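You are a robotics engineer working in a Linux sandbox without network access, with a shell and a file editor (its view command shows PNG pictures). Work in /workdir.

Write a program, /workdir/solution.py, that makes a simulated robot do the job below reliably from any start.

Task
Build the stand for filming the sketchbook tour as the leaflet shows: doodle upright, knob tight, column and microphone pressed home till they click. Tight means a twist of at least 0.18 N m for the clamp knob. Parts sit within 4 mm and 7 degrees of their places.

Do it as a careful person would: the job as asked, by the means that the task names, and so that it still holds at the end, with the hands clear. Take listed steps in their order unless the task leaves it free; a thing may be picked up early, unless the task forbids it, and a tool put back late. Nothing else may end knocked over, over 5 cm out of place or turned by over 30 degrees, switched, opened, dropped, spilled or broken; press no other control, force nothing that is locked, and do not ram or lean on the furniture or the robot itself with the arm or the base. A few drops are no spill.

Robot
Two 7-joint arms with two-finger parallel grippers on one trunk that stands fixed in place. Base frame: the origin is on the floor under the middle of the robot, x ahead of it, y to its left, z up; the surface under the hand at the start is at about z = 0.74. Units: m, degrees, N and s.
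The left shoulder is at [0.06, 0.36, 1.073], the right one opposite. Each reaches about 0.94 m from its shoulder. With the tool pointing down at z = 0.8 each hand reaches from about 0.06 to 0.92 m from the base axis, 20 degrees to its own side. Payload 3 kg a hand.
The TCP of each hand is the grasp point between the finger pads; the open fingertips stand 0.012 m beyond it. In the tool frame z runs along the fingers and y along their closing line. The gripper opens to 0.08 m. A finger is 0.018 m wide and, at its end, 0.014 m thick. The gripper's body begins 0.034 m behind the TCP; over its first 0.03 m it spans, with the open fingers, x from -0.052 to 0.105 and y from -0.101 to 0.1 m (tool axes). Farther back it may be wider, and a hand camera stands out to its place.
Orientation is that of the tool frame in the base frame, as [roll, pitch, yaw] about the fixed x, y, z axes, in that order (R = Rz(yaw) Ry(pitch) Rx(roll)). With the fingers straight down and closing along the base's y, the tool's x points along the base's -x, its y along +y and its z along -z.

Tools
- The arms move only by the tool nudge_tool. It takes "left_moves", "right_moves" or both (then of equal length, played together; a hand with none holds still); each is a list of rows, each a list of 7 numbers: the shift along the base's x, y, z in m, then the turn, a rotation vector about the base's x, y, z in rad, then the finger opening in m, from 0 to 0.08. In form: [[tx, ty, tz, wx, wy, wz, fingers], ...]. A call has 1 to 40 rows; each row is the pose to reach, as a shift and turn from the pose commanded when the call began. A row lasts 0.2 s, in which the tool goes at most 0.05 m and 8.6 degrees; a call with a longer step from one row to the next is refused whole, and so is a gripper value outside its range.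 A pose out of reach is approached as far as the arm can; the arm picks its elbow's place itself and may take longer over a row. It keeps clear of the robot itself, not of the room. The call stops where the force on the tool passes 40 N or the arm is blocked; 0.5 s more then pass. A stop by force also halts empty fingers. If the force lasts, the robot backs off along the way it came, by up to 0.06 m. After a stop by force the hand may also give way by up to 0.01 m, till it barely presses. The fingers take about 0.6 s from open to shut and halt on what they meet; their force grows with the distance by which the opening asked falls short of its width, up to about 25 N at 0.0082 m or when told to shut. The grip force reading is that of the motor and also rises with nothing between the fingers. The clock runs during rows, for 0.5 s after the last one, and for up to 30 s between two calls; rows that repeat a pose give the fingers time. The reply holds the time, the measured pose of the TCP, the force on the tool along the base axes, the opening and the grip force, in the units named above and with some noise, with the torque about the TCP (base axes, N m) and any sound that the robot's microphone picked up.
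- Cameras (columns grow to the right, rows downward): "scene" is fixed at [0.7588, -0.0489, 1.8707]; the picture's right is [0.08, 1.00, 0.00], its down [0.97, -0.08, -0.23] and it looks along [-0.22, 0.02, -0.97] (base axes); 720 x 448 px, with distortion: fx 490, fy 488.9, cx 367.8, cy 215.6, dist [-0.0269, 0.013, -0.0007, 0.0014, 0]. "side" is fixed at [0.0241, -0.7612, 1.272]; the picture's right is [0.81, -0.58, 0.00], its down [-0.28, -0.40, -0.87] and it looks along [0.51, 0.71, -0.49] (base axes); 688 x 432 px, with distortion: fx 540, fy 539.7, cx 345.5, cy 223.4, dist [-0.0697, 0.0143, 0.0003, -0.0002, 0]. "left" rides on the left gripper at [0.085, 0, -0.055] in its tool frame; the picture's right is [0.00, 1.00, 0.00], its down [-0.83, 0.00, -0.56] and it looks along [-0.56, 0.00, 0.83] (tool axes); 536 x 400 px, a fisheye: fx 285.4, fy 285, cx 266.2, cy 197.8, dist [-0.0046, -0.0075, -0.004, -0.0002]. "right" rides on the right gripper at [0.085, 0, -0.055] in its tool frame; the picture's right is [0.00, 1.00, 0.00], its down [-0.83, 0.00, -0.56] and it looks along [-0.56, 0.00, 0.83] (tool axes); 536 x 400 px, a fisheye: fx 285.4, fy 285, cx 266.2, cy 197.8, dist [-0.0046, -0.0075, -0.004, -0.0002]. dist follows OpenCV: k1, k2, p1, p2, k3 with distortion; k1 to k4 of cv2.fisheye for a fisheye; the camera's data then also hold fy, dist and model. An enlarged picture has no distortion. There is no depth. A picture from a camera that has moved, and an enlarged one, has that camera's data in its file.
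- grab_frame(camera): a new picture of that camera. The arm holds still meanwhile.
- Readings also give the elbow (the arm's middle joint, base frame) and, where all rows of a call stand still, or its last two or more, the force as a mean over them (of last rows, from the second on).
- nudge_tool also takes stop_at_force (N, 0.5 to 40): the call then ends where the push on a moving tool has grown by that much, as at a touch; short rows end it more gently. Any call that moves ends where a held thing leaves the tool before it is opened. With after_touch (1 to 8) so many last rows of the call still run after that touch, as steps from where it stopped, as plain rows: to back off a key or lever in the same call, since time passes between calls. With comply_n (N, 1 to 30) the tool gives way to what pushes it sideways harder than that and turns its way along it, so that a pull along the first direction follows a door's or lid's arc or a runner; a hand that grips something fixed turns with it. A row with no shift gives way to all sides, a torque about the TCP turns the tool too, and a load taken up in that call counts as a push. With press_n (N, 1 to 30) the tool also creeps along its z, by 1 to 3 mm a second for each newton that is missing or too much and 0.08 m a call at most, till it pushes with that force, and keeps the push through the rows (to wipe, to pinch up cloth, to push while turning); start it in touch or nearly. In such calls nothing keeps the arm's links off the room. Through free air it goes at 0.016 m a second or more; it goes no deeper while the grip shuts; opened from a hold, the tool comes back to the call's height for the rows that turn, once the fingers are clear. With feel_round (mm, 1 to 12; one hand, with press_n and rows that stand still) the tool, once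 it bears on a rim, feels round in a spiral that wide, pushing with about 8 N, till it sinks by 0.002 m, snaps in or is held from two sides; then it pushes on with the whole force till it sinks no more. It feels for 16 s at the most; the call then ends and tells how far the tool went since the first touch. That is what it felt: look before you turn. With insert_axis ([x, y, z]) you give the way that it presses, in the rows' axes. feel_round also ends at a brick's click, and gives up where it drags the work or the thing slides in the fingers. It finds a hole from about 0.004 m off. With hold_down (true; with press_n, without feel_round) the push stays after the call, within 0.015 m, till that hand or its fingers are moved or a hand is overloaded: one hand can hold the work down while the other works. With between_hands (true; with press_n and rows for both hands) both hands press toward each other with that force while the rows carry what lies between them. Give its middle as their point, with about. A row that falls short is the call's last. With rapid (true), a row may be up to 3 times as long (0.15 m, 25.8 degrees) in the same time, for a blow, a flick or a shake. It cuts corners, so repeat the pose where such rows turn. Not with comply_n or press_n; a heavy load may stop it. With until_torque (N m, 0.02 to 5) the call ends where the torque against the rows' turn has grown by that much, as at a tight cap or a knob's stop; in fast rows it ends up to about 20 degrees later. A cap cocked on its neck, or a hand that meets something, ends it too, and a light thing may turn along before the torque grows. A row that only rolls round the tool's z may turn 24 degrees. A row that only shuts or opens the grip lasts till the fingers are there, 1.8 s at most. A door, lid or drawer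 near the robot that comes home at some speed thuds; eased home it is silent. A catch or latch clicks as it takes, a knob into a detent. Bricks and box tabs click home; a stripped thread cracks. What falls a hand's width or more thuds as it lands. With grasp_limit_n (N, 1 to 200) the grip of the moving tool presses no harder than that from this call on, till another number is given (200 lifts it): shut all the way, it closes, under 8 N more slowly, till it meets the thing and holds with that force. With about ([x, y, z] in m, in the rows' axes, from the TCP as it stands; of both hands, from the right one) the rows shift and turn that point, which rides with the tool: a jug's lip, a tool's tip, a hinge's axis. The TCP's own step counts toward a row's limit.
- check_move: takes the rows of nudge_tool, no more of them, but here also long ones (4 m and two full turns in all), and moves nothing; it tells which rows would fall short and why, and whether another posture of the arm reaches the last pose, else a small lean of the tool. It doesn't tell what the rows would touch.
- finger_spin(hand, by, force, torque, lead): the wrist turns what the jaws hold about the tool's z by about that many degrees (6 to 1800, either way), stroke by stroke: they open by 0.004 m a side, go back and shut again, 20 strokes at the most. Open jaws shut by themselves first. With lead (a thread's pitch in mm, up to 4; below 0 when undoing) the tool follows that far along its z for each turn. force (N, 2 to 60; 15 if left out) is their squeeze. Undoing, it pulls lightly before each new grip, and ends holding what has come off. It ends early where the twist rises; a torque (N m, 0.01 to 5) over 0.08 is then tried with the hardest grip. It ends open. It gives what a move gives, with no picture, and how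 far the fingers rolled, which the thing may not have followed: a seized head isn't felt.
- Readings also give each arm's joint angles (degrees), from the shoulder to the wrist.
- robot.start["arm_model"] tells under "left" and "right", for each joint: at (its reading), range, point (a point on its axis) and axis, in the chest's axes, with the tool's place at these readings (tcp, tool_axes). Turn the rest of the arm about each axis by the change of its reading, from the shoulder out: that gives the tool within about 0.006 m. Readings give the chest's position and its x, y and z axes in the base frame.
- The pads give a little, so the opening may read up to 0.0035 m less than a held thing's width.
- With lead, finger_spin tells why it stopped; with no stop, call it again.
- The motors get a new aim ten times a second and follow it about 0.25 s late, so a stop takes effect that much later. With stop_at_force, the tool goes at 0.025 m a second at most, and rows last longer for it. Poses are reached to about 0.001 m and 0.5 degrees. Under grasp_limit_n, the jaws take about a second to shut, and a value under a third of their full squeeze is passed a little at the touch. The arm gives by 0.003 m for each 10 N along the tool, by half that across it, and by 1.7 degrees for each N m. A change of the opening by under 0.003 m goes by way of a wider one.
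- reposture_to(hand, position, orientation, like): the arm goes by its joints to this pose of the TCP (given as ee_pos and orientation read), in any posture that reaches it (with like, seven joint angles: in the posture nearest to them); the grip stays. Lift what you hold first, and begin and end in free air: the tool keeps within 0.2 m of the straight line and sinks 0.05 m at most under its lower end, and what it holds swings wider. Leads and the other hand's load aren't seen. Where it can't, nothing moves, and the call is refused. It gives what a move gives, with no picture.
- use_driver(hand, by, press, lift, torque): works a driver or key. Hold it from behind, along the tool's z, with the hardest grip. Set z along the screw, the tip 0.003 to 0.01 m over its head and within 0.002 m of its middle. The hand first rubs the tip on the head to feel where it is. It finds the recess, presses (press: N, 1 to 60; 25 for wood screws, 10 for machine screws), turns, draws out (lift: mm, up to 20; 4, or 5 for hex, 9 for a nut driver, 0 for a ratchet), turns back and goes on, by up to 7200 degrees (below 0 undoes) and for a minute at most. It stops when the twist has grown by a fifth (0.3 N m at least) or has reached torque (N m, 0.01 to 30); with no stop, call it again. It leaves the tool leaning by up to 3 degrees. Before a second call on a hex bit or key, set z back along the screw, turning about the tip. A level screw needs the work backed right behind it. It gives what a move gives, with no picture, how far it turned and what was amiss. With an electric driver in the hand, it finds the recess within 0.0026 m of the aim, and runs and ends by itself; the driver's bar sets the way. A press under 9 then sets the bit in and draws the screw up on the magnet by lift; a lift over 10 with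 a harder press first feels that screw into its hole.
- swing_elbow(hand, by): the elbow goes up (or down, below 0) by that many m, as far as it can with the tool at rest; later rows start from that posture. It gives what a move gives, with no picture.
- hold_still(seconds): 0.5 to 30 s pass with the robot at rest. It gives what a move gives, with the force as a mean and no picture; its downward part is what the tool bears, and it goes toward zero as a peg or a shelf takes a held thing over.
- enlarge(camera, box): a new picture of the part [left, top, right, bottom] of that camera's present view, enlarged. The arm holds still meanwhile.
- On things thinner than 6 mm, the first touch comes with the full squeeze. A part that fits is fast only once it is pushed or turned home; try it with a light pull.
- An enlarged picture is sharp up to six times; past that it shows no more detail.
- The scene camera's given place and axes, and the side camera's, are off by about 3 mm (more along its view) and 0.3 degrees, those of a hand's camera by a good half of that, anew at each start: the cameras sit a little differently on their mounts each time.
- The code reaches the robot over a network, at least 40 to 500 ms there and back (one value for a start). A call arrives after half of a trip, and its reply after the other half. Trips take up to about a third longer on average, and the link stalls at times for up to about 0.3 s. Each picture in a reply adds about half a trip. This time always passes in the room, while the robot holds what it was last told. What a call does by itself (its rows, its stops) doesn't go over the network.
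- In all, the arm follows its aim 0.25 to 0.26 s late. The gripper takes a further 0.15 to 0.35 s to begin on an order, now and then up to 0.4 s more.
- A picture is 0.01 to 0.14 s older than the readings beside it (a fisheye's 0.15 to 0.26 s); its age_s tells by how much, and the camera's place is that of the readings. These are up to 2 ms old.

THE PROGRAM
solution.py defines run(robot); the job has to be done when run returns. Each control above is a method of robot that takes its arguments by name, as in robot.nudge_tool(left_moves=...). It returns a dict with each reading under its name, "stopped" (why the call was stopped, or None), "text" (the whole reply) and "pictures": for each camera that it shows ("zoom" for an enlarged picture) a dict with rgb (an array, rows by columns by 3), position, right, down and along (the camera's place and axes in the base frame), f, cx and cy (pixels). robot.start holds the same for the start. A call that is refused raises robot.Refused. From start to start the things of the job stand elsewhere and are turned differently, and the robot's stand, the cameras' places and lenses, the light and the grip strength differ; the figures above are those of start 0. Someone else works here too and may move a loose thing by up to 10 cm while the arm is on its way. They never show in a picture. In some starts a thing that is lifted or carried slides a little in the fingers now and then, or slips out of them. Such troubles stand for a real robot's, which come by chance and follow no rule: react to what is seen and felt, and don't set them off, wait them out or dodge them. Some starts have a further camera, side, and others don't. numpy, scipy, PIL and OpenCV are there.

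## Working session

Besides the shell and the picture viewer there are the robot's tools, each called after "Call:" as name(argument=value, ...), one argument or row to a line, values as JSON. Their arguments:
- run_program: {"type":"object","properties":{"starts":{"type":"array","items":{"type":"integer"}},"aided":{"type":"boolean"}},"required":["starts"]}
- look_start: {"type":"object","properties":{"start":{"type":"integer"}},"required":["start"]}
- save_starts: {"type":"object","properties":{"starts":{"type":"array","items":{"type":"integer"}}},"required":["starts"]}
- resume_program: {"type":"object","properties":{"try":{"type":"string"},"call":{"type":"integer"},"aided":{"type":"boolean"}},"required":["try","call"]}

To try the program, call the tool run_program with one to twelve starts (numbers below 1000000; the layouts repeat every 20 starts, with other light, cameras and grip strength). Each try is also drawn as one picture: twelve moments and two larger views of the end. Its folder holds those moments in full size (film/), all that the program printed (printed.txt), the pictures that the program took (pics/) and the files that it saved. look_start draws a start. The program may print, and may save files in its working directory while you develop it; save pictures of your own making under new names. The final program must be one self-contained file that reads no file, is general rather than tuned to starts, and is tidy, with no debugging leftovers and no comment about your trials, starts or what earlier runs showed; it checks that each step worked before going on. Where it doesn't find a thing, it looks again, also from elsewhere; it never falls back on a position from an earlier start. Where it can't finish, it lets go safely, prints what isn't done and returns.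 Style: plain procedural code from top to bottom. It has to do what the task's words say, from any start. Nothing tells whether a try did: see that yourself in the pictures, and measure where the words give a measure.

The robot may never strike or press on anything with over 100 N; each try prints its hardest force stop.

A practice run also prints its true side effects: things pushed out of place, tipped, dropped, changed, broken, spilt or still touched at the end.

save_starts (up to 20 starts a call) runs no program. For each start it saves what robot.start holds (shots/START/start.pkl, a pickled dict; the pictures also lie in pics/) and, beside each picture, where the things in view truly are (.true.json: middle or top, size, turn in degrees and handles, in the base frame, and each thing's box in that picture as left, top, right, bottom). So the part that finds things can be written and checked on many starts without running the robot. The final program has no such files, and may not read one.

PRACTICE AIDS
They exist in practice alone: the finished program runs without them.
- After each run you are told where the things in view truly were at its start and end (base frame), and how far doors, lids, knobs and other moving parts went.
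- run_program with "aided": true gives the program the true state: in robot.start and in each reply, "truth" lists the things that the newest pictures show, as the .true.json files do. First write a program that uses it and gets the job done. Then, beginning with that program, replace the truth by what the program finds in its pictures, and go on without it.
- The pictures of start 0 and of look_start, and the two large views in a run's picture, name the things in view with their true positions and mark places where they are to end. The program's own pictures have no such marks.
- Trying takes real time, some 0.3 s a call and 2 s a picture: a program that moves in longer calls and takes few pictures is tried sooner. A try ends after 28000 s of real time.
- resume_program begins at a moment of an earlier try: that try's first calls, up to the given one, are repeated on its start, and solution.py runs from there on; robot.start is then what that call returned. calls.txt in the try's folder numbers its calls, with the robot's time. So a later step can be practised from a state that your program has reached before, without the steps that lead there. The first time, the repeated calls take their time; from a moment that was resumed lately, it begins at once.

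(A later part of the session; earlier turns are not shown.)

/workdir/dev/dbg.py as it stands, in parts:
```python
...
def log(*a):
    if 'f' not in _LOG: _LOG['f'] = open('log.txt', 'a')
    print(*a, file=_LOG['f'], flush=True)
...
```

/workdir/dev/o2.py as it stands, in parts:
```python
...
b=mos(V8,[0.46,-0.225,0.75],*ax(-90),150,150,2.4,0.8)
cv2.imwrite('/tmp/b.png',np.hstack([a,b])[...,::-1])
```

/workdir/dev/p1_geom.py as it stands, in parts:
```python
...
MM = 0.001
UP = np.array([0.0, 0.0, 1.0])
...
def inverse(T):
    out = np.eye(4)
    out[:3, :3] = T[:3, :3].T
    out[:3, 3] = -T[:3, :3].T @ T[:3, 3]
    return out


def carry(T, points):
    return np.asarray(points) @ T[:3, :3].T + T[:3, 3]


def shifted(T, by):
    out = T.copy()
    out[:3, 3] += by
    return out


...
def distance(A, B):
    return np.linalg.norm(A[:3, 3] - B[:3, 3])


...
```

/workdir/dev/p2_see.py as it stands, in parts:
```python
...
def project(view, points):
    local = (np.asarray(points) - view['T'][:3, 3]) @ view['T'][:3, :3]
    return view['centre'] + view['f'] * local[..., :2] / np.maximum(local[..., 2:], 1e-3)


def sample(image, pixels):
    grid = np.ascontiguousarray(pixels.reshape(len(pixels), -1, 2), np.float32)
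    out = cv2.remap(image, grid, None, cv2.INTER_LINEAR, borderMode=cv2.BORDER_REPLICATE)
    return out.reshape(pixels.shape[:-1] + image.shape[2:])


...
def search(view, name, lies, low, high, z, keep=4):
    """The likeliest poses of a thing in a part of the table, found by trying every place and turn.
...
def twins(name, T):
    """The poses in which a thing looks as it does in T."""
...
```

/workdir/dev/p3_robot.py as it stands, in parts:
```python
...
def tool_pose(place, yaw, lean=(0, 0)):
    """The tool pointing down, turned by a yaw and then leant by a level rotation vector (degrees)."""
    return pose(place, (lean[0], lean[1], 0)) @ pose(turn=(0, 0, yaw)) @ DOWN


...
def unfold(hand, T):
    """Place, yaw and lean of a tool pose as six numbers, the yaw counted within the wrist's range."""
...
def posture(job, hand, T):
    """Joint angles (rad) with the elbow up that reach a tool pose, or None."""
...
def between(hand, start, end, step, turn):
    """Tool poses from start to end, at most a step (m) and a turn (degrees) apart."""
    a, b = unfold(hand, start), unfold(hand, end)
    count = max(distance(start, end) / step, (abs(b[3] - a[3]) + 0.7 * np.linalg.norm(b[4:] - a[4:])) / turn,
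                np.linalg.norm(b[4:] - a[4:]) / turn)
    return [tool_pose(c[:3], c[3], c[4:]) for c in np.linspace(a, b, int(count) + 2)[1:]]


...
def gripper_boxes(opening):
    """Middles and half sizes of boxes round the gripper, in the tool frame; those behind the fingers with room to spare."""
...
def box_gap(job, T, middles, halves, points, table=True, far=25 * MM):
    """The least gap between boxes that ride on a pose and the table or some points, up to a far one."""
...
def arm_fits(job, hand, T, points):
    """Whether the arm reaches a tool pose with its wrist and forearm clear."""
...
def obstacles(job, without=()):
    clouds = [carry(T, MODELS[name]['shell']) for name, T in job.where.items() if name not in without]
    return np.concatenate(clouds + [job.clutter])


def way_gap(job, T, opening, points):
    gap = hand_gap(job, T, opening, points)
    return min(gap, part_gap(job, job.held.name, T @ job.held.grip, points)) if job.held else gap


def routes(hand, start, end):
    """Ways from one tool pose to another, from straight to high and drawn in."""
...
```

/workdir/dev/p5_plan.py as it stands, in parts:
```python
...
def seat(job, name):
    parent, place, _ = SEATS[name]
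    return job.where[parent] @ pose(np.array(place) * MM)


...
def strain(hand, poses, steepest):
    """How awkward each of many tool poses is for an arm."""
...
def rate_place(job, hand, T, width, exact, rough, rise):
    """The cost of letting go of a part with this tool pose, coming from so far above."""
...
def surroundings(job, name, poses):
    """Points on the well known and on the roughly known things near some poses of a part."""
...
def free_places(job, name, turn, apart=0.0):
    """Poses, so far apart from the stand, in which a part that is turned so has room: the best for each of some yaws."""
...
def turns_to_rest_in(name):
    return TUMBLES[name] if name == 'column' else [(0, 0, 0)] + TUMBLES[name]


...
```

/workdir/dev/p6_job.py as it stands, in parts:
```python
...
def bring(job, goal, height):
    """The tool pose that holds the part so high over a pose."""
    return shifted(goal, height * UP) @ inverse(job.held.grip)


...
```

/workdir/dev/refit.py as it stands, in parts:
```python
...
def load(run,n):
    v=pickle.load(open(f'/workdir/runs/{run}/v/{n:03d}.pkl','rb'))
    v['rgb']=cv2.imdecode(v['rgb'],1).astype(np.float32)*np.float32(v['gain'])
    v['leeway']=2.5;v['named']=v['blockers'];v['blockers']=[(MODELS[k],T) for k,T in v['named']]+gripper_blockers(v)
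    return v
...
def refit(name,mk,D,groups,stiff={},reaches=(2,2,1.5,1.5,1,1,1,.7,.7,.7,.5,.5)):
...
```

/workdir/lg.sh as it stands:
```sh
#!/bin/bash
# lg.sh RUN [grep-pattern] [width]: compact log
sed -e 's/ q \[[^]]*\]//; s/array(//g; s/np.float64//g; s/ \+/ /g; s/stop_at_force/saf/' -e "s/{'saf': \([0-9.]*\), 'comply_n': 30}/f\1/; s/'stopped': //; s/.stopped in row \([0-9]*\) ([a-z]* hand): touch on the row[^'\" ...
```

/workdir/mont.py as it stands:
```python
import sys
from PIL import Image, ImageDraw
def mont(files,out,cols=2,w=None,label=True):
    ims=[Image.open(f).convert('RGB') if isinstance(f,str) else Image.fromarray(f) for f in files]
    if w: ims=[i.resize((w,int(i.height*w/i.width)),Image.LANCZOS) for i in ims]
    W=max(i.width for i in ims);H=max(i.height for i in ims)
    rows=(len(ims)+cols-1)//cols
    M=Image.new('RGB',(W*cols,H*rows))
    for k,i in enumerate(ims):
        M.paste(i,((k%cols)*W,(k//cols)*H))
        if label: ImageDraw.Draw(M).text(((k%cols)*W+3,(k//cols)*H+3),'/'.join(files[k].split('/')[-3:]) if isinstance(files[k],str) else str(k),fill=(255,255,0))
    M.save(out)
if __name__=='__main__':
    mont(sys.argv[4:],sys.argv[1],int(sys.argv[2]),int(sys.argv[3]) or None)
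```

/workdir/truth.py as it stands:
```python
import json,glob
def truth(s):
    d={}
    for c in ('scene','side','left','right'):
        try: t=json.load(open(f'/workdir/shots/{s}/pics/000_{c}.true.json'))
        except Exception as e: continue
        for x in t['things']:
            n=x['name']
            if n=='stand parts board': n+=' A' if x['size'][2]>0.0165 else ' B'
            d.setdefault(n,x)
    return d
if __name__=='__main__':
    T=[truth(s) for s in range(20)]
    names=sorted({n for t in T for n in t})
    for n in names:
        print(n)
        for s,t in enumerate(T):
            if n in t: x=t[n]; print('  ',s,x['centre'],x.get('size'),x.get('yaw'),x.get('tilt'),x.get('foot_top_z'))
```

```bash
cd /workdir && ls runs/015_start23/state_*; ./lg.sh 015_start23 'SETBACK|=====|plan' 170 | tail -75
```

```text
runs/015_start23/state_049_battery.pkl
runs/015_start23/state_064_heldbattery.pkl
runs/015_start23/state_075_rest.pkl
runs/015_start23/state_091_heldrest.pkl
runs/015_start23/state_1007_heldringlight.pkl
runs/015_start23/state_100_book.pkl
runs/015_start23/state_1023_shortspacer.pkl
runs/015_start23/state_1038_heldshortspacer.pkl
runs/015_start23/state_1047_arm.pkl
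runs/015_start23/state_1062_heldarm.pkl
runs/015_start23/state_113_heldbook.pkl
runs/015_start23/state_276_column.pkl
runs/015_start23/state_297_heldcolumn.pkl
runs/015_start23/state_309_longspacer.pkl
runs/015_start23/state_368_heldlongspacer.pkl
runs/015_start23/state_444_heldlongspacer.pkl
runs/015_start23/state_518_heldlongspacer.pkl
runs/015_start23/state_596_heldlongspacer.pkl
runs/015_start23/state_672_heldlongspacer.pkl
runs/015_start23/state_747_heldlongspacer.pkl
runs/015_start23/state_824_heldlongspacer.pkl
runs/015_start23/state_898_heldlongspacer.pkl
runs/015_start23/state_982_heldlongspacer.pkl
runs/015_start23/state_992_ringlight.pkl
===== column at call 276 cpu 62
plan column ('left', 'stand', 'cost 6.5', 'tcp', [-0. , 2.6, 91.5]), 'pick', [-90., 30., -1.]), 'place', [-90., -60., 0.]), 'fall', (0.0))
plan column ('left', 'stand', 'cost 8.2', 'tcp', [-0. , 6.9, 94.]), 'pick', [-88., 33., -2.]), 'place', [-90., -60., 0.]), 'fall', (0.0))
plan column ('left', 'stand', 'cost 6.4', 'tcp', [0. , 2.6, 91.5]), 'pick', [-89., 30., -3.]), 'place', [-90., -60., 0.]), 'fall', (0.0))
===== long spacer at call 309 cpu 69
plan long spacer ('left', 'stand', 'cost 16.4', 'tcp', [0., -0., 55.]), 'pick', [-15., -4., -4.]), 'place', [-90., -7., 0.]), 'fall', (64.5))
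plan long spacer ('left', 'ASIDE', 'cost 2.5', 'tcp', [0., 0., 50.]), 'pick', [-15., -4., -4.]), 'place', [-90., -8., 0.]), 'fall', (0.0))
plan long spacer ('right', 'stand', 'cost 8.2', 'tcp', [-5.7, -0. , 60.7]), 'pick', [180., -0., -45.]), 'place', [180., -0., -45.]), 'fall', (0.0))
plan long spacer ('left', 'ASIDE', 'cost 1.6', 'tcp', [0., 0., 50.]), 'pick', [-15., -2., -1.]), 'place', [-90., 0., -0.]), 'fall', (0.0))
plan long spacer ('left', 'ASIDE', 'cost 2.5', 'tcp', [0., 0., 50.]), 'pick', [-15., -2., -7.]), 'place', [-90., -8., 0.]), 'fall', (0.0))
SETBACK there is no clear way for the left arm
plan long spacer ('right', 'stand', 'cost 8.2', 'tcp', [-5.7, -0. , 60.7]), 'pick', [180., 0., -45.]), 'place', [180., 0., -45.]), 'fall', (0.0))
plan long spacer ('right', 'stand', 'cost 8.2', 'tcp', [-5.7, -0. , 60.7]), 'pick', [180., -0., -45.]), 'place', [180., 0., -45.]), 'fall', (0.0))
plan long spacer ('right', 'stand', 'cost 8.2', 'tcp', [-5.7, -0. , 60.7]), 'pick', [180., 0., -45.]), 'place', [180., 0., -45.]), 'fall', (0.0))
SETBACK the long spacer does not go home
plan long spacer ('right', 'stand', 'cost 8.2', 'tcp', [-5.7, -0. , 60.7]), 'pick', [135., -32., -32.]), 'place', [180., 0., -45.]), 'fall', (0.0))
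plan long spacer ('right', 'stand', 'cost 8.2', 'tcp', [-5.7, -0. , 60.7]), 'pick', [135., -31., -32.]), 'place', [180., 0., -45.]), 'fall', (0.0))
plan long spacer ('right', 'stand', 'cost 8.2', 'tcp', [-5.7, -0. , 60.7]), 'pick', [135., -32., -32.]), 'place', [180., 0., -45.]), 'fall', (0.0))
SETBACK the long spacer does not go home
plan long spacer ('right', 'stand', 'cost 8.2', 'tcp', [-5.7, -0. , 60.7]), 'pick', [135., -31., -32.]), 'place', [180., 0., -45.]), 'fall', (0.0))
plan long spacer ('right', 'stand', 'cost 8.2', 'tcp', [-5.7, -0. , 60.7]), 'pick', [134., -31., -32.]), 'place', [180., 0., -45.]), 'fall', (0.0))
plan long spacer ('right', 'stand', 'cost 8.2', 'tcp', [-5.7, -0. , 60.7]), 'pick', [135., -32., -32.]), 'place', [180., 0., -45.]), 'fall', (0.0))
SETBACK the long spacer does not go home
plan long spacer ('right', 'stand', 'cost 8.2', 'tcp', [-5.7, -0. , 60.7]), 'pick', [135., -32., -32.]), 'place', [180., 0., -45.]), 'fall', (0.0))
plan long spacer ('right', 'stand', 'cost 8.2', 'tcp', [-5.7, -0. , 60.7]), 'pick', [134., -32., -32.]), 'place', [180., 0., -45.]), 'fall', (0.0))
plan long spacer ('right', 'stand', 'cost 8.2', 'tcp', [-5.7, -0. , 60.7]), 'pick', [134., -32., -32.]), 'place', [180., 0., -45.]), 'fall', (0.0))
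SETBACK the long spacer does not go home
plan long spacer ('right', 'stand', 'cost 8.2', 'tcp', [-5.7, -0. , 60.7]), 'pick', [135., -32., -32.]), 'place', [180., 0., -45.]), 'fall', (0.0))
plan long spacer ('right', 'stand', 'cost 8.2', 'tcp', [-5.7, -0. , 60.7]), 'pick', [134., -31., -32.]), 'place', [180., 0., -45.]), 'fall', (0.0))
plan long spacer ('right', 'stand', 'cost 8.2', 'tcp', [-5.7, -0. , 60.7]), 'pick', [134., -31., -32.]), 'place', [180., 0., -45.]), 'fall', (0.0))
SETBACK the long spacer does not go home
plan long spacer ('right', 'stand', 'cost 8.2', 'tcp', [-5.7, -0. , 60.7]), 'pick', [135., -31., -32.]), 'place', [180., 0., -45.]), 'fall', (0.0))
plan long spacer ('right', 'stand', 'cost 8.2', 'tcp', [-5.7, -0. , 60.7]), 'pick', [134., -32., -32.]), 'place', [180., 0., -45.]), 'fall', (0.0))
plan long spacer ('right', 'stand', 'cost 8.2', 'tcp', [-5.7, -0. , 60.7]), 'pick', [135., -32., -32.]), 'place', [180., 0., -45.]), 'fall', (0.0))
SETBACK the long spacer does not go home
plan long spacer ('right', 'stand', 'cost 8.2', 'tcp', [-5.7, 0. , 60.7]), 'pick', [134., -32., -32.]), 'place', [179., -0., -45.]), 'fall', (0.0))
plan long spacer ('right', 'stand', 'cost 8.1', 'tcp', [-5.7, 0. , 60.7]), 'pick', [134., -32., -32.]), 'place', [179., -0., -45.]), 'fall', (0.0))
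plan long spacer ('right', 'stand', 'cost 8.1', 'tcp', [-5.7, 0. , 60.7]), 'pick', [135., -32., -32.]), 'place', [179., -0., -45.]), 'fall', (0.0))
SETBACK the long spacer does not go home
plan long spacer ('right', 'stand', 'cost 8.1', 'tcp', [-5.7, 0. , 60.7]), 'pick', [135., -31., -32.]), 'place', [180., -0., -45.]), 'fall', (0.0))
plan long spacer ('right', 'stand', 'cost 8.1', 'tcp', [-5.7, 0. , 60.7]), 'pick', [134., -31., -32.]), 'place', [180., -0., -45.]), 'fall', (0.0))
plan long spacer ('right', 'stand', 'cost 8.1', 'tcp', [-5.7, 0. , 60.7]), 'pick', [135., -32., -32.]), 'place', [180., -0., -45.]), 'fall', (0.0))
SETBACK the long spacer does not go home
SETBACK the robot refused a call: it found no way there; nothing moved
plan long spacer ('left', 'stand', 'cost 8.0', 'tcp', [-5.7, 0. , 60.7]), 'pick', [-135., 32., -32.]), 'place', [-181., -1., -45.]), 'fall', (0.0))
plan long spacer ('left', 'stand', 'cost 7.8', 'tcp', [-5.7, 0. , 60.7]), 'pick', [-135., 31., -31.]), 'place', [-181., -1., -45.]), 'fall', (0.0))
plan long spacer ('left', 'stand', 'cost 7.9', 'tcp', [-5.7, 0. , 60.7]), 'pick', [-135., 32., -32.]), 'place', [-181., -1., -45.]), 'fall', (0.0))
===== ring light at call 992 cpu 121
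plan ring light ('left', 'stand', 'cost 5.7', 'tcp', [-69.5, -28.9, 16.3]), 'pick', [-135., -5., 6.]), 'place', [-136., -5., 5.]), 'fall', (0.0))
plan ring light ('left', 'stand', 'cost 5.8', 'tcp', [-69.5, -28.9, 16.3]), 'pick', [-135., -5., 6.]), 'place', [-136., -5., 5.]), 'fall', (0.0))
plan ring light ('left', 'stand', 'cost 5.8', 'tcp', [-69.5, -28.9, 16.3]), 'pick', [-135., -5., 6.]), 'place', [-136., -5., 5.]), 'fall', (0.0))
===== short spacer at call 1023 cpu 130
plan short spacer ('right', 'stand', 'cost 2.9', 'tcp', [0., -0., 30.]), 'pick', [57., -1., 0.]), 'place', [89., -0., -0.]), 'fall', (7.5))
plan short spacer ('right', 'stand', 'cost 2.9', 'tcp', [0., -0., 30.]), 'pick', [57., 1., -1.]), 'place', [89., -0., -0.]), 'fall', (7.5))
plan short spacer ('right', 'stand', 'cost 2.9', 'tcp', [0., -0., 30.]), 'pick', [57., 0., -0.]), 'place', [89., -0., -0.]), 'fall', (7.5))
===== arm at call 1047 cpu 133
plan arm ('right', 'stand', 'cost 6.2', 'tcp', [-51.5, 0. , 16.2]), 'pick', [-118., 7., -3.]), 'place', [179., -0., -8.]), 'fall', (0.0))
plan arm ('right', 'stand', 'cost 6.2', 'tcp', [-51.5, 0. , 16.2]), 'pick', [-118., 6., -3.]), 'place', [179., -0., -8.]), 'fall', (0.0))
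plan arm ('right', 'stand', 'cost 6.2', 'tcp', [-51.5, 0. , 16.2]), 'pick', [-118., 7., -4.]), 'place', [179., -0., -8.]), 'fall', (0.0))
SETBACK there is no clear way for the right arm
SETBACK there is no room to put the arm down
SETBACK there is no room to put the arm down
SETBACK there is no room to put the arm down
SETBACK there is no room to put the arm down
SETBACK there is no room to put the arm down
SETBACK there is no room to put the arm down
SETBACK there is no room to put the arm down
SETBACK there is no room to put the arm down
SETBACK there is no room to put the arm down
SETBACK there is no room to put the arm down
SETBACK there is no room to put the arm down
SETBACK the arm could not be fitted
SETBACK there is no room to put the arm down
SETBACK there is no room to put the arm down
SETBACK there is no room to put the arm down
```

```bash
cd /workdir && for r in 015_start21 015_start23 015_start24 015_start25; do echo $r; ls -l --time-style=full-iso runs/$r/log.txt runs/$r/state_*battery.pkl | awk '{print $7,$9}'; tail -1 runs/$r/log.txt; done; cat dev/off.py
```

```text
015_start21
00:32:44.861484315 runs/015_start21/log.txt
00:10:10.350208716 runs/015_start21/state_041_battery.pkl
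00:11:01.348345407 runs/015_start21/state_055_heldbattery.pkl
cpu 197
015_start23
00:53:38.249428027 runs/015_start23/log.txt
00:10:30.238380240 runs/015_start23/state_049_battery.pkl
00:11:01.220772603 runs/015_start23/state_064_heldbattery.pkl
cpu 150
015_start24
00:15:57.221529567 runs/015_start24/log.txt
00:10:10.008447466 runs/015_start24/state_041_battery.pkl
00:10:58.996143951 runs/015_start24/state_056_heldbattery.pkl
cpu 82
015_start25
00:39:18.889466619 runs/015_start25/log.txt
00:09:58.955144986 runs/015_start25/state_041_battery.pkl
00:11:21.463642797 runs/015_start25/state_078_heldbattery.pkl
cpu 329
import sys,pickle,glob,time;sys.path.insert(0,'/workdir')
from mont import mont
from truth import truth
for f in ('p1_geom','p1b_parts','p2_see'): exec(open(f'/workdir/dev/{f}.py').read())
NAMES={'base':'filming stand base','battery':'battery pack','rest':'book rest','book':'open doodle book','column':'square column','long spacer':'long spacer','ring light':'ring light','short spacer':'short spacer','arm':'camera arm','knob':'clamp knob','microphone':'microphone','camera':'small camera','left board':'stand parts board A','right board':'stand parts board B','leaflet':'filming stand leaflet'}
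def true_pose(s,n,M):
    t=truth(s%20).get(NAMES[n])
    if t is None: return None
    if n=='column': return pose(t['centre'],(0,0,truth(s%20)['stand parts board A']['yaw']+90))@pose(turn=(90,0,0))@pose(-M[n]['middle'])
    return pose(t['centre'],(0,0,t['yaw']+90))@pose(-M[n]['middle']*[1,1,0]-[0,0,t['size'][2]/2])
def overlay(view,items,gam=0.8,r=10):
    im=np.ascontiguousarray((255*np.clip(view['rgb']/255,0,1)**gam).astype(np.uint8))
    for model,T in items:
        idx,out=visible_edges(view,model,T)
        for p,o in zip(project(view,carry(T,model['points'][idx])),out): cv2.circle(im,(int(p[0]*16),int(p[1]*16)),r,(255,0,255) if o else (0,255,255),-1,cv2.LINE_AA,4)
    return im
```

```bash
cd /workdir && grep -n -E "#10(5[5-9]|6[0-6]) " runs/015_start23/log.txt | cut -c1-230; grep -n -B6 -A3 "no clear way for the left" runs/015_start23/log.txt | cut -c1-200;  grep -n -B6 -A3 "no clear way" runs/015_start24/log.txt | head -14| cut -c1-200; grep -n -B8 -A3 "refused" runs/015_start23/log.txt | cut -c1-250
```

```text
1319:  #1055 t2267.4 nudge r 3  [ 742.7 -281.5  839.4 -117.5    6.5   -3.3] F [-0.4, 0.3, -1.0] o 0.0357 q [ 47  56 -52  94  59  57  90] 
1320:  #1056 t2269.8 nudge r 8 {'stop_at_force': 6, 'comply_n': 30} [ 743.4 -279.7  814.8 -117.5    6.4   -3.2] F [0.1, -0.4, 0.4] o 0.0357 q [ 46  58 -50  93  61  55  90] 
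1321:  #1057 t2270.9 nudge r 2 {'stop_at_force': 6, 'comply_n': 30} [ 743.4 -279.9  814.8 -117.8    7.3   -3.7] F [-0.5, 0.7, -0.3] o 0.0357 q [ 46  57 -50  93  62  54  90] 
1322:  #1058 t2274.5 nudge r 14 {'stop_at_force': 6, 'comply_n': 30} [ 746.9 -273.4  764.5 -117.8    6.8   -4. ] F [0.9, 0.0, -0.1] o 0.0357 q [ 43  62 -46  90  64  51  89] 
1324:  #1060 t2276.7 nudge r 3  [ 746.8 -273.3  764.5 -117.8    6.6   -3.7] F [0.4, -0.1, -0.6] o 0.0209 q [ 43  62 -46  90  63  51  90] 
1326:  #1062 t2280.5 nudge r 13 {'stop_at_force': 12, 'comply_n': 30} [ 746.9 -273.4  809.5 -117.8    6.6   -3.7] F [0.4, 0.8, -0.9] o 0.0209 q [ 45  58 -48  92  60  54  91] 
1328:  #1063 t2284.7 nudge r 13 {'stop_at_force': 12, 'comply_n': 30} [ 746.7 -272.9  854.6 -117.8    6.6   -3.7] F [0.0, 0.8, -0.2] o 0.0209 q [ 47  53 -51  93  57  56  93] 
1330:  #1064 t2288.6 nudge r 13 {'stop_at_force': 12, 'comply_n': 30} [ 746.8 -273.9  899.8 -117.8    6.6   -3.7] F [-0.8, 0.2, -0.6] o 0.0209 q [ 48  49 -53  94  53  59  95] 
1332:  #1065 t2292.6 nudge r 13 {'stop_at_force': 12, 'comply_n': 30} [ 747.2 -273.4  944.9 -117.8    6.6   -3.7] F [-0.1, 0.4, -1.7] o 0.0209 q [ 49  46 -56  93  49  63  97] 
1334:  #1066 t2296.5 nudge r 13 {'stop_at_force': 12, 'comply_n': 30} [ 746.7 -273.2  989.5 -117.8    6.6   -3.7] F [0.1, 0.4, -0.9] o 0.0209 q [ 50  42 -58  91  46  66  99] 
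445-  #319 t556.2 nudge l 2 {'stop_at_force': 6, 'comply_n': 30} [805.1  66.5 841.1 -14.8  -2.1  -7.3] F [-0.2, -0.3, 0.1] o 0.0401 q [ 29  60 -12  61  12  52   2] 
446-  #320 t559.8 nudge l 14 {'stop_at_force': 6, 'comply_n': 30} [811.4  63.9 790.3 -14.8  -2.1  -7.3] F [-0.6, 0.6, -0.6] o 0.0401 q [ 28  68 -11  54  12  51   2] 
447-fit pick_up long spacer v [321] x1 score 0.83 moved [0.44 0.09 0.13] [-0.07 -0.23  0.02] err [-1.2  1.3  1. ] 0.0s
448-  #322 t561.9 nudge l 3  [811.4  63.8 790.2 -15.3  -2.2  -7.3] F [0.7, -0.5, 0.5] o 0.0256 q [ 28  68 -11  54  12  51   2] 
449-fit measure_grip long spacer v [323] x1 score 0.84 moved [-0.48  0.59 -0.1 ] [-0.   -0.09  0.06] err [-1.1  0.2  1.1] 0.0s
450-  #324 t565.6 nudge l 13 {'stop_at_force': 12, 'comply_n': 30} [810.9  63.9 835.5 -15.3  -2.2  -7.3] F [0.3, -0.3, -0.4] o 0.0256 q [ 28  63 -11  57  11  53   2] 
451:SETBACK there is no clear way for the left arm
452-  #325 t569.0 nudge l 13 {'stop_at_force': 12, 'comply_n': 30} [811.4  64.  880.3 -15.3  -2.2  -7.3] F [-0.2, 1.3, -0.1] o 0.0256 q [ 28  59 -11  58  11  57   2] 
453-  #327 t575.3 nudge l 26  [498.1  80.3 821.  -89.5  -7.4  -0.5] F [0.2, 0.2, 0.2] o 0.0256 q [ 34  21  -1 135  18  20 -73] 
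454-fit measure_grip long spacer v [328] x1 score 0.90 moved [ 0.25 -0.6   0.22] [-0.01  0.07 -0.03] err [0.2 1.2 0.6] 0.0s
192-  #168 t311.2 nudge r 3  [625.8  -0.3 848.7 180.3   0.4 -45.1] F [0.1, -0.3, -0.2] o 0.0329 q [   3   38   33  112 -109   37  -60] 
193-  #169 t314.0 nudge r 11 {'stop_at_force': 6, 'comply_n': 30} [597.7  -0.1 877.  180.3   0.4 -45.1] F [-0.6, -0.1, -0.6] o 0.0329 q [   3   32   35  117 -106   37  -60] 
194-fit sits_well long spacer v [170] x1 score 0.90 moved [ 0.54 -0.06 -0.22] [0.03 0.47 0.21] err [ 1.1  0.5 -1.1] 0.1s
195-TRUE base [0.56, 0.0, 0.762] -90.0 colu [-0.7  0.  -0.2] -90.0; long [-0.7  0.   0.2] 91.0
196-===== ring light at call 170 cpu 79
197-plan ring light ('left', 'stand', 'cost 4.2', 'tcp', array([-40.2,   0. ,  13.7]), 'pick', array([-183.,   -0.,  -15.]), 'place', array([-180.,    0.,  -15.]), 'fall', np.float64(3.0)) 0.2s
198:SETBACK there is no clear way for the right arm
199:SETBACK there is no clear way for the right arm
200:SETBACK there is no clear way for the right arm
201:SETBACK there is no clear way for the right arm
202:SETBACK there is no clear way for the right arm
203:SETBACK there is no clear way for the right arm
204:SETBACK there is no clear way for the right arm
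205:SETBACK there is no clear way for the right arm
1169-  #930 t2036.4 nudge r 4 {'stop_at_force': 7, 'comply_n': 30} [720.9  44.6 851.5 179.1  -0.6 -45.4] F [-0.1, 0.6, 0.6] o 0.0255 q [ 164  -82 -107   92 -130   67  -89] {'stopped': "stopped in row 4 (right hand): touch on the row's line, as far al
1170-   over [ 0.7 -1.   3.7] [ 0.5 -0.4  0. ]
1171-SETBACK the long spacer does not go home
1172-  #931 t2045.2 nudge r 40 {'stop_at_force': 12, 'comply_n': 30} [ 720.9   44.4 1007.4  179.    -0.7  -45.5] F [-0.2, -0.7, -0.8] o 0.0255 q [ 161  -70  -97   94 -116   72  -97] 
1173-  #932 t2046.3 nudge r 2 {'stop_at_force': 12, 'comply_n': 30} [ 720.6   44.9 1012.   179.1   -0.6  -45.5] F [-0.5, 0.3, -0.1] o 0.0255 q [ 161  -70  -96   94 -116   72  -97] 
1174-  check: right hand would fall short: row 5, 6, 7, 8, 9, 10, 11, 12, 13, 14 (row 5: joint 1 at its end (1 is at the shoulder); short by 0.039 m and 7.0 degrees; another posture of the arm reaches the last pose
1175-  check: right hand would fall short: row 5, 6, 7, 8, 9, 10, 11, 12, 13, 14, 15, 16 (row 5: joint 1 at its end (1 is at the shoulder); short by 0.004 m and 1.0 degrees; another posture of the arm reaches the l
1176-  check: right hand would fall short: row 6, 7, 8, 9, 10, 11, 12, 13, 14, 15, 16, 17, 18 (row 6: joint 1 at its end (1 is at the shoulder); short by 0.01 m and 2.0 degrees; another posture of the arm reaches t
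1177:SETBACK the robot refused a call: it found no way there; nothing moved
1178-  #936 t2048.6 nudge r 2 {'stop_at_force': 12, 'comply_n': 30} [ 720.6   44.9 1012.   179.1   -0.6  -45.5] F [0.3, 0.1, 0.6] o 0.0255 q [ 161  -70  -96   94 -116   72  -97] 
1179-  check: right hand would fall short: row 5, 6, 7, 8, 9, 10, 11, 12, 13, 14 (row 5: joint 1 at its end (1 is at the shoulder); short by 0.039 m and 7.0 degrees; another posture of the arm reaches the last pose
1180-  check: right hand would fall short: row 5, 6, 7, 8, 9, 10, 11, 12, 13, 14, 15, 16 (row 5: joint 1 at its end (1 is at the shoulder); short by 0.004 m and 1.0 degrees; another posture of the arm reaches the l
```

```bash
cd /workdir && cat > dev/t_state.py <<'EOF'
exec(open('/workdir/dev/refit.py').read())
for f in ('p3_robot','p4_find','p5_plan','p6_job'): exec(open(f'/workdir/dev/{f}.py').read())
def set_tool(job,hand,T,opening=None):
    job.readings[hand+'_ee_pos']=T[:3,3].copy();job.readings[hand+'_orientation']=Rotation.from_matrix(T[:3,:3]).as_euler('xyz',degrees=True)
    job.readings[hand+'_opening']=opening if opening is not None else 0.08
def load_state(path):
    st=pickle.load(open(path if path.startswith('/') else '/workdir/runs/'+path,'rb'))
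    job=SimpleNamespace(**st[0]);job.readings=st[3] if len(st)>3 else {}
    return job
def six(v): return tool_pose(np.array(v[:3])*MM,v[3],v[4:6])
EOF
cat > /tmp/t1.py <<'EOF'
exec(open('/workdir/dev/t_state.py').read())
job=load_state('015_start23/state_1062_heldarm.pkl');h='right'
start=shifted(job.held.pick,0.045*UP);set_tool(job,h,start,0.021)
end=bring(job,seat(job,'arm'),0.047)
print(unfold(h,start),unfold(h,end),{k:T[:3,3].round(3) for k,T in job.where.items()})
points=obstacles(job);opening=.021
gaps=[way_gap(job,T,opening,points)-MM for T in (start,end)];print(gaps)
for route in routes(h,start,end):
    poses=[T for a,b in zip([start]+route,route) for T in between(h,a,b,.02,10)]
    needs=[min(20*MM,*(gap+.25*distance(T,stop) for gap,stop in zip(gaps,(start,end)))) for T in poses]
    print(''.join('.' if way_gap(job,T,opening,points)>=n else 'X' for T,n in zip(poses,needs)),''.join('.' if arm_fits(job,h,T,points) else 'P' if posture(job,h,T) is None else 'C' for T in poses))
print(np.degrees(job.arms[h]['limits']), np.degrees(posture(job,h,start)), np.degrees(posture(job,h,end)))
EOF
OMP_NUM_THREADS=1 python3 /tmp/t1.py
```

```text
[   0.75   -0.27    0.81 -117.68    6.85   -3.65] [  0.68   0.05   0.97 178.96  -0.27  -7.6 ] {'base': array([0.66, 0.05, 0.74]), 'leaflet': array([0.95, 0.09, 0.75]), 'left board': array([0.61, 0.33, 0.74]), 'right board': array([ 0.62, -0.23,  0.74]), 'knob': array([ 0.81, -0.15,  0.74]), 'microphone': array([ 0.7 , -0.08,  0.74]), 'camera': array([0.5 , 0.16, 0.74]), 'battery': array([ 0.71, -0.01,  0.76]), 'rest': array([0.63, 0.05, 0.75]), 'book': array([0.63, 0.05, 0.77]), 'column': array([0.73, 0.05, 0.76]), 'long spacer': array([0.73, 0.05, 0.79]), 'ring light': array([0.73, 0.04, 0.85]), 'short spacer': array([0.73, 0.05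, 0.87])}
[0.024, np.float64(0.01389999918042839)]
....................XXXXXXXXXX. ...............................
...................................XXX.. ..PPPPPP................................
............................................ ..PPPPPPPP..................................
................................................ ..PPPPPPPPPPP...................................
..................................................... ..PPPPPPPPPPPPPP.....................................
........................................................... ..PPPPPPPPPPPPPPPPP........................................
.......................................XXXX. ..PPPPPPP...................................
.............................................. ..PPPPPPPPP...................................
.................................................. ..PPPPPPPPPPPP....................................
...................................................... ..PPPPPPPPPPPPPP......................................
............................................................. ..PPPPPPPPPPPPPPPPPP.........................................
..............................................XXX. ...PPPPPPPP.......................................
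.................................................... ...PPPPPPPPPP.......................................
...................................................... ...PPPPPPPPPPP........................................
......................................................... ..PPPPPPPPPPPPPPP........................................
................................................................ ..PPPPPPPPPPPPPPPPPPP...........................................
............................................................XXX. .....PPPPPPPPPPPP...............................................
..............................................................XX. ....PPPPPPPPPPPPPP...............................................
................................................................... ....PPPPPPPPPPPPPPPP...............................................
..................................................................... ...PPPPPPPPPPPPPPPPPP................................................
.......................................................................... ...PPPPPPPPPPPPPPPPPPPPP..................................................
[[-156.  -91. -156.   34. -156.  -25. -201.]
 [ 156.   91.  156.  166.  156.  171.  111.]] [ 12.64  43.48  -7.08  95.8   18.41  37.79 111.  ] [  35.19   36.4    -1.12   82.72   -4.69   54.83 -142.12]
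```

```bash
cd /workdir && for r in 015_start21 015_start23 015_start25; do echo $r; grep -E "\[ *2(69|70)\.[0-9]* +-?6(19|20)" runs/$r/log.txt | sed -E 's/.*#([0-9]+) t[0-9.]+ [a-z]+ ([lr]).* q (\[[^]]*\]).*/\1\2\3/; s/ +/ /g' | tr '\n' ' '; echo; done; python3 - <<'EOF'
import re,numpy as np
for r in ('014_start22','015_start21','015_start23','015_start25'):
    Q=[]
    for l in open(f'/workdir/runs/{r}/log.txt'):
        m=re.search(r'#(\d+) .* q \[([^]]*)\]',l)
        if m: Q.append([int(m[1])]+list(map(int,m[2].split())))
    Q=np.array(Q);print(r,Q[:,1:].min(0),Q[:,1:].max(0),(abs(Q[:,3])>70).mean())
EOF
```

```text
015_start21
29l[ 5 -59 -44 148 -36 83 13] 119r[-61 -41 9 151 6 69 -26] 308r[-55 -41 4 151 3 69 -23] 403r[ 0 -56 -41 150 -34 80 10] 561r[ 0 -55 -41 149 -33 80 10] 
015_start23
6r[-18 -46 -28 151 -21 73 -2] 29l[-14 -48 -32 150 -23 74 1] 43r[ -5 -52 -37 150 -29 77 6] 278r[-10 -50 -34 150 -26 76 3] 336l[-25 -44 -22 151 -16 72 -6] 353l[ 8 -61 -45 148 -39 85 15] 413r[-14 -48 -31 150 -24 74 1] 489r[ -4 -53 -38 149 -30 78 7] 565r[ 3 -58 -43 149 -35 82 12] 642r[ 7 -61 -45 148 -38 85 15] 718r[ 28 -82 -52 145 -53 104 31] 795r[ 26 -80 -51 146 -52 102 30] 869r[ 28 -82 -51 146 -53 104 30] 951r[ 8 -61 -46 148 -39 86 16] 1025l[ 10 -64 -47 148 -41 87 18] 
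015_start25
3l[-22 -45 -25 150 -18 72 -5] 43r[ -7 -51 -37 150 -28 76 5] 89l[-10 -50 -34 150 -26 76 3] 341l[-95 -50 36 150 28 77 -47] 666l[-99 -53 39 149 31 79 -50] 1004l[-102 -55 41 149 34 80 -52] 
014_start22 [ -28  -94 -147   45  -89   -3 -157] [164  76  16 160  77 101 110] 0.25728155339805825
015_start21 [-154  -83 -142   73 -113    4 -161] [119  82 134 164  64 118 119] 0.11787072243346007
015_start23 [ -25  -85 -129   26 -132   -8 -149] [165  68  28 157  64 112 119] 0.2433234421364985
015_start25 [-111  -80  -46   67  -82  -13 -181] [ 68  56 138 169  74  92  93] 0.5403587443946188
```

```bash
cd /workdir && ./lg.sh 015_start21 '' 150 | sed -n '1,12p'; ./lg.sh 015_start21 '' 150 | awk '/===== battery/{f=1} f&&n++<50'
```

```text
 #1 t1.7 l 5 [559.4 1.5 1099.9 0.1 0. 0.] F [-0.4, -0.2, 0.3] o 0.0799 
 #3 t7.0 l 20 [268.6 619.2 1097.7 30.2 -0.1 0.1] F [-0.6, 0.3, -0.9] o 0.0799 
 #4 t8.7 r 4 [399.1 -454.1 1099.3 0. 0. 0.] F [-0.6, -0.6, -0.9] o 0.08 
 #6 t11.6 r 8 [271.3 -620.1 1100.5 -30. -0. -0.1] F [-1.3, 0.6, 0.7] o 0.08 
sight base scene [('0.81', [0.554, -0.103, 0.761], 1.0), ('0.24', [0.553, -0.096, 0.767], 1.0)]
sight leaflet scene [('0.64', [0.82, -0.077, 0.879], 1.0), ('0.46', [0.811, -0.072, 0.865], 1.0)]
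 #17 t27.6 l 22 [577.8 -86.1 913.5 29.8 -15. 25.9] F [0.3, -0.6, 0.0] o 0.0799 
 #20 t32.9 l 18 [541.2 -83.2 909.8 -60.1 8.9 5.] F [-0.2, 0.7, -1.4] o 0.0799 
 #23 t37.0 l 12 [492.8 -102.9 899.1 -0. -0.1 -5.3] F [0.2, -0.6, 0.1] o 0.0799 
 #26 t41.5 l 13 [545.8 -119.3 911.2 65.1 -10.9 5.2] F [-0.4, -0.2, 0.6] o 0.0799 
 #29 t48.7 l 23 [269.7 620.7 1100.6 30. -0.1 -0.] F [0.1, 1.0, -0.3] o 0.0799 
 #31 t53.6 r 18 [585.5 -116.3 913.5 -29.9 15.1 26.1] F [-0.5, -0.4, 0.7] o 0.08 
===== battery at call 41 cpu 51
plan battery ('right', 'stand', 'cost 0.5', 'tcp', [-0. , 0. , 21.5]), 'pick', [136., -0., -0.]), 'place', [0., 0., 0.]), 'fall', (0.0))
 #43 t104.0 r 24 [449.1 -20.5 883. 95.8 2. 1.1] F [0.1, 0.3, 0.0] o 0.08 
 #44 t106.4 r 8 [423.4 -3.7 876.7 136.1 -0.3 -0.] F [0.9, -0.1, 0.1] o 0.08 
fit recognise battery v [45] x4 score 0.83 moved [0.89 -0.46 -1.72] [0.55 -0.92 0.38] err [0.6 -0.4 3.1]
fit refresh_neighbours camera v [45] x1 score 0.88 moved [1.24 -0.38 0.05] [-0.45 0.11 0.08] err [0.3 -1.2 3.9]
plan battery ('right', 'stand', 'cost 0.5', 'tcp', [-0. , 0. , 21.5]), 'pick', [136., 0., -1.]), 'place', [0., 0., 0.]), 'fall', (0.0))
 #47 t109.5 r 5 [366.4 -63.8 841.6 136.6 0.3 -1.] F [0.5, 1.0, -0.2] o 0.0441 
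fit recognise battery v [45, 48] x4 score 0.88 moved [-0.44 0.03 -0.62] [0.56 0.47 -0.31] err [0.2 -0.4 2.5]
plan battery ('right', 'stand', 'cost 0.5', 'tcp', [-0. , 0. , 21.5]), 'pick', [136., 1., -1.]), 'place', [0., 0., 0.]), 'fall', (0.0))
 #49 t111.8 r 3 [366.5 -63.7 841.7 136.6 0.3 -1.] F [0.2, 0.0, -0.4] o 0.0441 
 #50 t114.3 r 8 f6 [367.3 -64.3 814. 136.1 0.7 -0.6] F [-0.3, -0.1, 0.0] o 0.0441 
 #51 t118.0 r 14 f6 [368.3 -63.6 764.4 136.1 0.7 -0.6] F [-0.8, 0.7, 0.6] o 0.0441 
fit pick_up battery v [52] x1 score 0.87 moved [-0.53 0.06 0.19] [0.11 0.46 0.01] err [-0.3 -0.3 2.7]
 #53 t120.4 r 3 [368.4 -63.8 764.4 136.2 1.1 -0.8] F [0.3, -0.1, -0.1] o 0.0293 
fit measure_grip battery v [54] x1 score 0.82 moved [-0.36 0.34 -0.1] [-0.03 -0.54 0.07] err [-0.2 -0.3 2.6]
 #55 t124.3 r 13 f12 [368.3 -63.8 808.6 136.2 1.1 -0.8] F [0.0, -1.0, 0.1] o 0.0293 
 #57 t130.8 r 26 [614.5 -162.6 800.9 0. -0. 0.4] F [0.1, 0.3, -1.4] o 0.0293 
fit measure_grip battery v [58] x1 score 0.79 moved [-0.02 0.32 -0.12] [0. -0.81 0.01] err [0.2 0.1 2.2]
fit refit_parent base v [59] x1 score 0.55 moved [0.29 0.2 0.12] [-0. -0. -0.] err [0.1 0.4 2.6]
fit refit_parent base v [59] x1 score 0.50 moved [-1.93 0.38 0.02] [-0. -0. -0.34] err [-2.1 0.5 2.4]
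 #60 t133.8 r 4 f6 [614.8 -161.9 789.7 0.1 -0.2 1.6] F [-0.1, 0.2, -0.8] o 0.0293 
 #61 t135.0 r 2 f6 [614.8 -161.9 790.7 0.6 0.3 1.4] F [-0.2, -0.1, -0.8] o 0.0293 
 #62 t136.2 r 2 f6 [614.9 -162.3 790.2 0.1 -0.2 1.6] F [0.0, 0.1, -0.8] o 0.0293 
 over [-0.1 -0.1 9.4] [-0.2 0.3 -0.1]
 #63 t138.5 r 7 f7 [615.5 -162.5 781.5 0.1 -0.4 1.3] F [-0.5, -0.2, 1.3] o 0.0293 {T7, 'stopped in row 7 (right hand)': "touch on the row's line, as f
 over [0.6 -0.4 0.7] [-0.4 -0. -0.1]
 #64 t140.3 r 3 [615.5 -162.5 781.5 0.1 -0.4 1.3] F [-0.2, 0.1, 0.0] o 0.0372 
 #65 t143.4 r 11 f6 [616.3 -162.5 821.1 0. -0.4 1.3] F [-0.6, 0.7, 0.4] o 0.0372 
fit sits_well battery v [66] x1 score 0.93 moved [-1.09 -0.28 0.51] [-0.05 0.75 -0.03] err [-1.7 0.1 3.6]
truth {'name': 'filming stand base', 'centre': [0.56, -0.1, 0.762], 'size': [0.2, 0.2, 0.044], 'yaw': -90.0, 'tilt': 0, 'foot_top_z': [0.74, 0.784]}
TRUE base [0.56, -0.1, 0.762] -90.0 batt [0.8 0.1 -0.5] -90.0
===== rest at call 66 cpu 52
plan rest ('right', 'stand', 'cost 0.2', 'tcp', [0., 0., 14.]), 'pick', [90., 0., 0.]), 'place', [90., 0., 0.]), 'fall', (0.0))
 #68 t148.2 r 15 [556.8 -366.5 869.5 89.4 0.1 0.1] F [-0.5, 0.2, -0.4] o 0.0803 
fit recognise rest v [69] x4 score 0.59 moved [0.05 0.75 2.] [-0.36 -1.5 0.21] err [-0.4 -0.8 1.5]
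fit recognise rest v [69] x8 score 0.58 moved [0.04 0.82 -3.73] [13.79 -0.27 0.06] err [-0.4 -0.8 1.8]
fit refresh_neighbours right board v [69] x1 score 0.56 moved [0.78 0.72 0.21] [0.04 0.01 -0.02] err
fit refresh_neighbours book v [69] x1 score 0.65 moved [1.84 0.81 1.52] [0.43 4.18 -0.54] err [0.8 -1.6 2.5]
plan rest ('right', 'stand', 'cost 0.2', 'tcp', [0., 0., 14.]), 'pick', [90., -0., -1.]), 'place', [90., 0., 0.]), 'fall', (0.0))
 #71 t151.9 r 5 [476. -366.3 835.9 89.8 -0. -1.1] F [0.3, 0.1, 0.7] o 0.0719 
fit recognise rest v [69, 72] x4 score 0.63 moved [-0. 0.5 0.37] [0.4 0.42 0.01] err [-0.4 -0.3 1.9]
fit recognise rest v [69, 72] x8 score 0.47 moved [0.18 0.97 -4.9] [10.46 1.16 0.36] err [-0.3 0.2 2.6]
plan rest ('right', 'stand', 'cost 0.2', 'tcp', [0., 0., 14.]), 'pick', [90., 0., -1.]), 'place', [90., 0., 0.]), 'fall', (0.0))
 #73 t155.6 r 3 [476.1 -366.3 835.9 89.8 -0. -1.1] F [0.3, 0.4, -0.1] o 0.0719 
 #74 t158.0 r 8 f6 [476.2 -365.8 812.3 89.8 0.4 -1.2] F [0.1, -0.3, 0.0] o 0.0719 
 #75 t159.3 r 2 f6 [477.3 -365.4 811.5 89.8 0.4 -1.2] F [0.1, -0.2, 0.6] o 0.0719 
 #76 t160.6 r 2 f6 [476.1 -366. 811.5 89.7 0.1 -0.6] F [0.3, -0.1, 0.5] o 0.0719 
 #77 t164.2 r 14 f6 [477.7 -365.4 761.9 89.8 0.6 -0.8] F [0.3, -0.2, 0.4] o 0.0719 
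fit pick_up rest v [78] x1 score 0.77 moved [-0.29 -0.22 1.07] [-0.23 0.66 0.04] err [-0.7 -0.5 2.9]
```

```bash
cd /workdir && ls runs/015_start25/v/*scene.jpg runs/015_start23/v/*scene.jpg | head -30; cat > /tmp/t2.py <<'EOF'
exec(open('/workdir/dev/t_state.py').read())
out=[]
for run,st in [('015_start25',None),('015_start21',None)]:
    f=sorted(glob.glob(f'/workdir/runs/{run}/v/*_scene.jpg'),key=lambda f:int(f.split('/')[-1].split('_')[0]))[-1]
    v=pickle.load(open(f[:-3]+'pkl','rb'));v['rgb']=cv2.imread(f)[...,::-1].astype(np.float32)
    job=load_state(sorted(glob.glob(f'/workdir/runs/{run}/state_*_column.pkl'))[0])
    for b in ('right board','left board'):
        T=job.where[b];g=np.stack([*np.meshgrid(np.arange(150,-150,-.75),np.arange(150,-150,-.75),indexing='ij'),np.full((400,400),12.)],-1)*MM
        im=np.ascontiguousarray(np.clip(sample(v['rgb'],project(v,carry(T,g))),0,255).astype(np.uint8))
        for k in range(-100,101,50):
            p=int((150-k)/.75);cv2.line(im,(p,0),(p,8),(255,0,0),1);cv2.line(im,(0,p),(8,p),(255,0,0),1);cv2.putText(im,str(k),(p-12,20),0,.35,(255,0,0));cv2.putText(im,str(k),(10,p+3),0,.35,(255,0,0))
        out.append(im)
cv2.imwrite('/tmp/b.png',np.hstack(out)[...,::-1])
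EOF
OMP_NUM_THREADS=1 python3 /tmp/t2.py
```

```text
runs/015_start23/v/015_scene.jpg
runs/015_start23/v/345_scene.jpg
runs/015_start23/v/422_scene.jpg
runs/015_start23/v/498_scene.jpg
runs/015_start23/v/574_scene.jpg
runs/015_start23/v/651_scene.jpg
runs/015_start23/v/727_scene.jpg
runs/015_start23/v/804_scene.jpg
runs/015_start23/v/878_scene.jpg
runs/015_start23/v/960_scene.jpg
runs/015_start25/v/015_scene.jpg
runs/015_start25/v/057_scene.jpg
runs/015_start25/v/098_scene.jpg
runs/015_start25/v/134_scene.jpg
runs/015_start25/v/198_scene.jpg
runs/015_start25/v/391_scene.jpg
runs/015_start25/v/451_scene.jpg
runs/015_start25/v/507_scene.jpg
runs/015_start25/v/564_scene.jpg
runs/015_start25/v/620_scene.jpg
runs/015_start25/v/675_scene.jpg
runs/015_start25/v/731_scene.jpg
runs/015_start25/v/789_scene.jpg
runs/015_start25/v/845_scene.jpg
runs/015_start25/v/900_scene.jpg
runs/015_start25/v/958_scene.jpg
```

View /tmp/b.png

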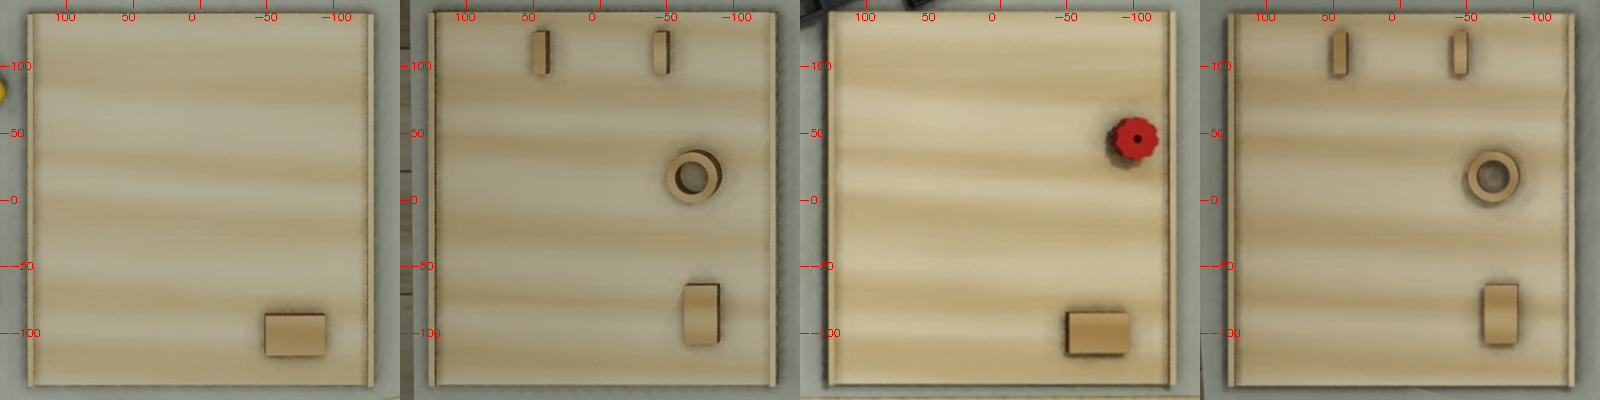

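```bash
cd /workdir && cat > /tmp/t1.py <<'EOF'
exec(open('/workdir/dev/t_state.py').read())
job=load_state('015_start23/state_1062_heldarm.pkl');h='right'
start=shifted(job.held.pick,0.045*UP);set_tool(job,h,start,0.021)
held=job.held
print(job.table_top.reshape(-1,2))
for turn in turns_to_rest_in(held.name):
    P=free_places(job,held.name,turn)
    goals=np.array([T for place in P for T in twins(held.name,place)])
    print(turn,len(goals))
    if len(goals):
        places, near = goals @ inverse(held.grip), surroundings(job, held.name, goals)
        print(strain(h,places,92))
        for k in range(len(goals)): print(unfold(h,places[k]),rate_place(job, held.hand, places[k], held.width, *near, 0.03), box_gap(job,places[k],*gripper_boxes(0.0286),near[0],True,2*MM))
EOF
OMP_NUM_THREADS=1 python3 /tmp/t1.py
```

```text
[[ 0.83  0.07]
 [ 0.75  0.46]
 [ 0.75  0.46]
 [ 0.75  0.46]
 [ 0.72  0.46]
 [ 0.54  0.46]
 [ 0.49  0.46]
 [ 0.47  0.46]
 [ 0.47  0.16]
 [ 0.47 -0.36]
 [ 0.47 -0.36]
 [ 0.64 -0.36]
 [ 0.71 -0.37]
 [ 0.75 -0.37]
 [ 0.82 -0.16]
 [ 0.82 -0.16]
 [ 0.82 -0.15]
 [ 0.82 -0.15]
 [ 0.82 -0.15]]
(0, 0, 0) 8
[ inf  inf 2.97  inf  inf  inf 0.51  inf]
[  0.54   0.36   0.76 179.89  -0.15  -7.6 ] (inf, None) 0.002
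[  0.6    0.36   0.76 224.89   5.27  -5.48] (inf, None) 0.002
[  0.5    0.     0.76 -90.11   7.6   -0.15] (inf, None) -0.01259071368060695
[  0.54   0.36   0.76 -45.11   5.48   5.27] (inf, None) 0.002
[ 0.54  0.36  0.76 -0.11  0.15  7.6 ] (inf, None) 0.002
[ 0.54  0.36  0.76 44.89 -5.27  5.48] (inf, None) 0.002
[ 0.7  -0.24  0.76 89.89 -7.6   0.15] (inf, None) 0.0006456313412606957
[  0.56   0.36   0.76 134.89  -5.48  -5.27] (inf, None) 0.002
(179.8, 0, 8.6) 8
[inf inf inf inf inf inf inf inf]
[   0.55    0.36    0.75    7.58   11.92 -177.47] (inf, None) -0.16823046003883257
[   0.6     0.36    0.75   52.58  133.92 -117.07] (inf, None) -0.16823046003883257
[  0.5    0.01   0.74  97.58 177.47  11.92] (inf, None) -0.17423046003883258
[  0.56   0.36   0.75 142.58 117.07 133.92] (inf, None) -0.16823046003883257
[  0.53   0.36   0.75 187.58 -11.92 177.47] (inf, None) -0.16823046003883257
[   0.54    0.36    0.75  232.58 -133.92  117.07] (inf, None) -0.16823046003883257
[   0.7    -0.25    0.75  -82.42 -177.47  -11.92] (inf, None) -0.16823046003883257
[   0.54    0.34    0.75  -37.42 -117.07 -133.92] (inf, None) -0.16823046003883257
```

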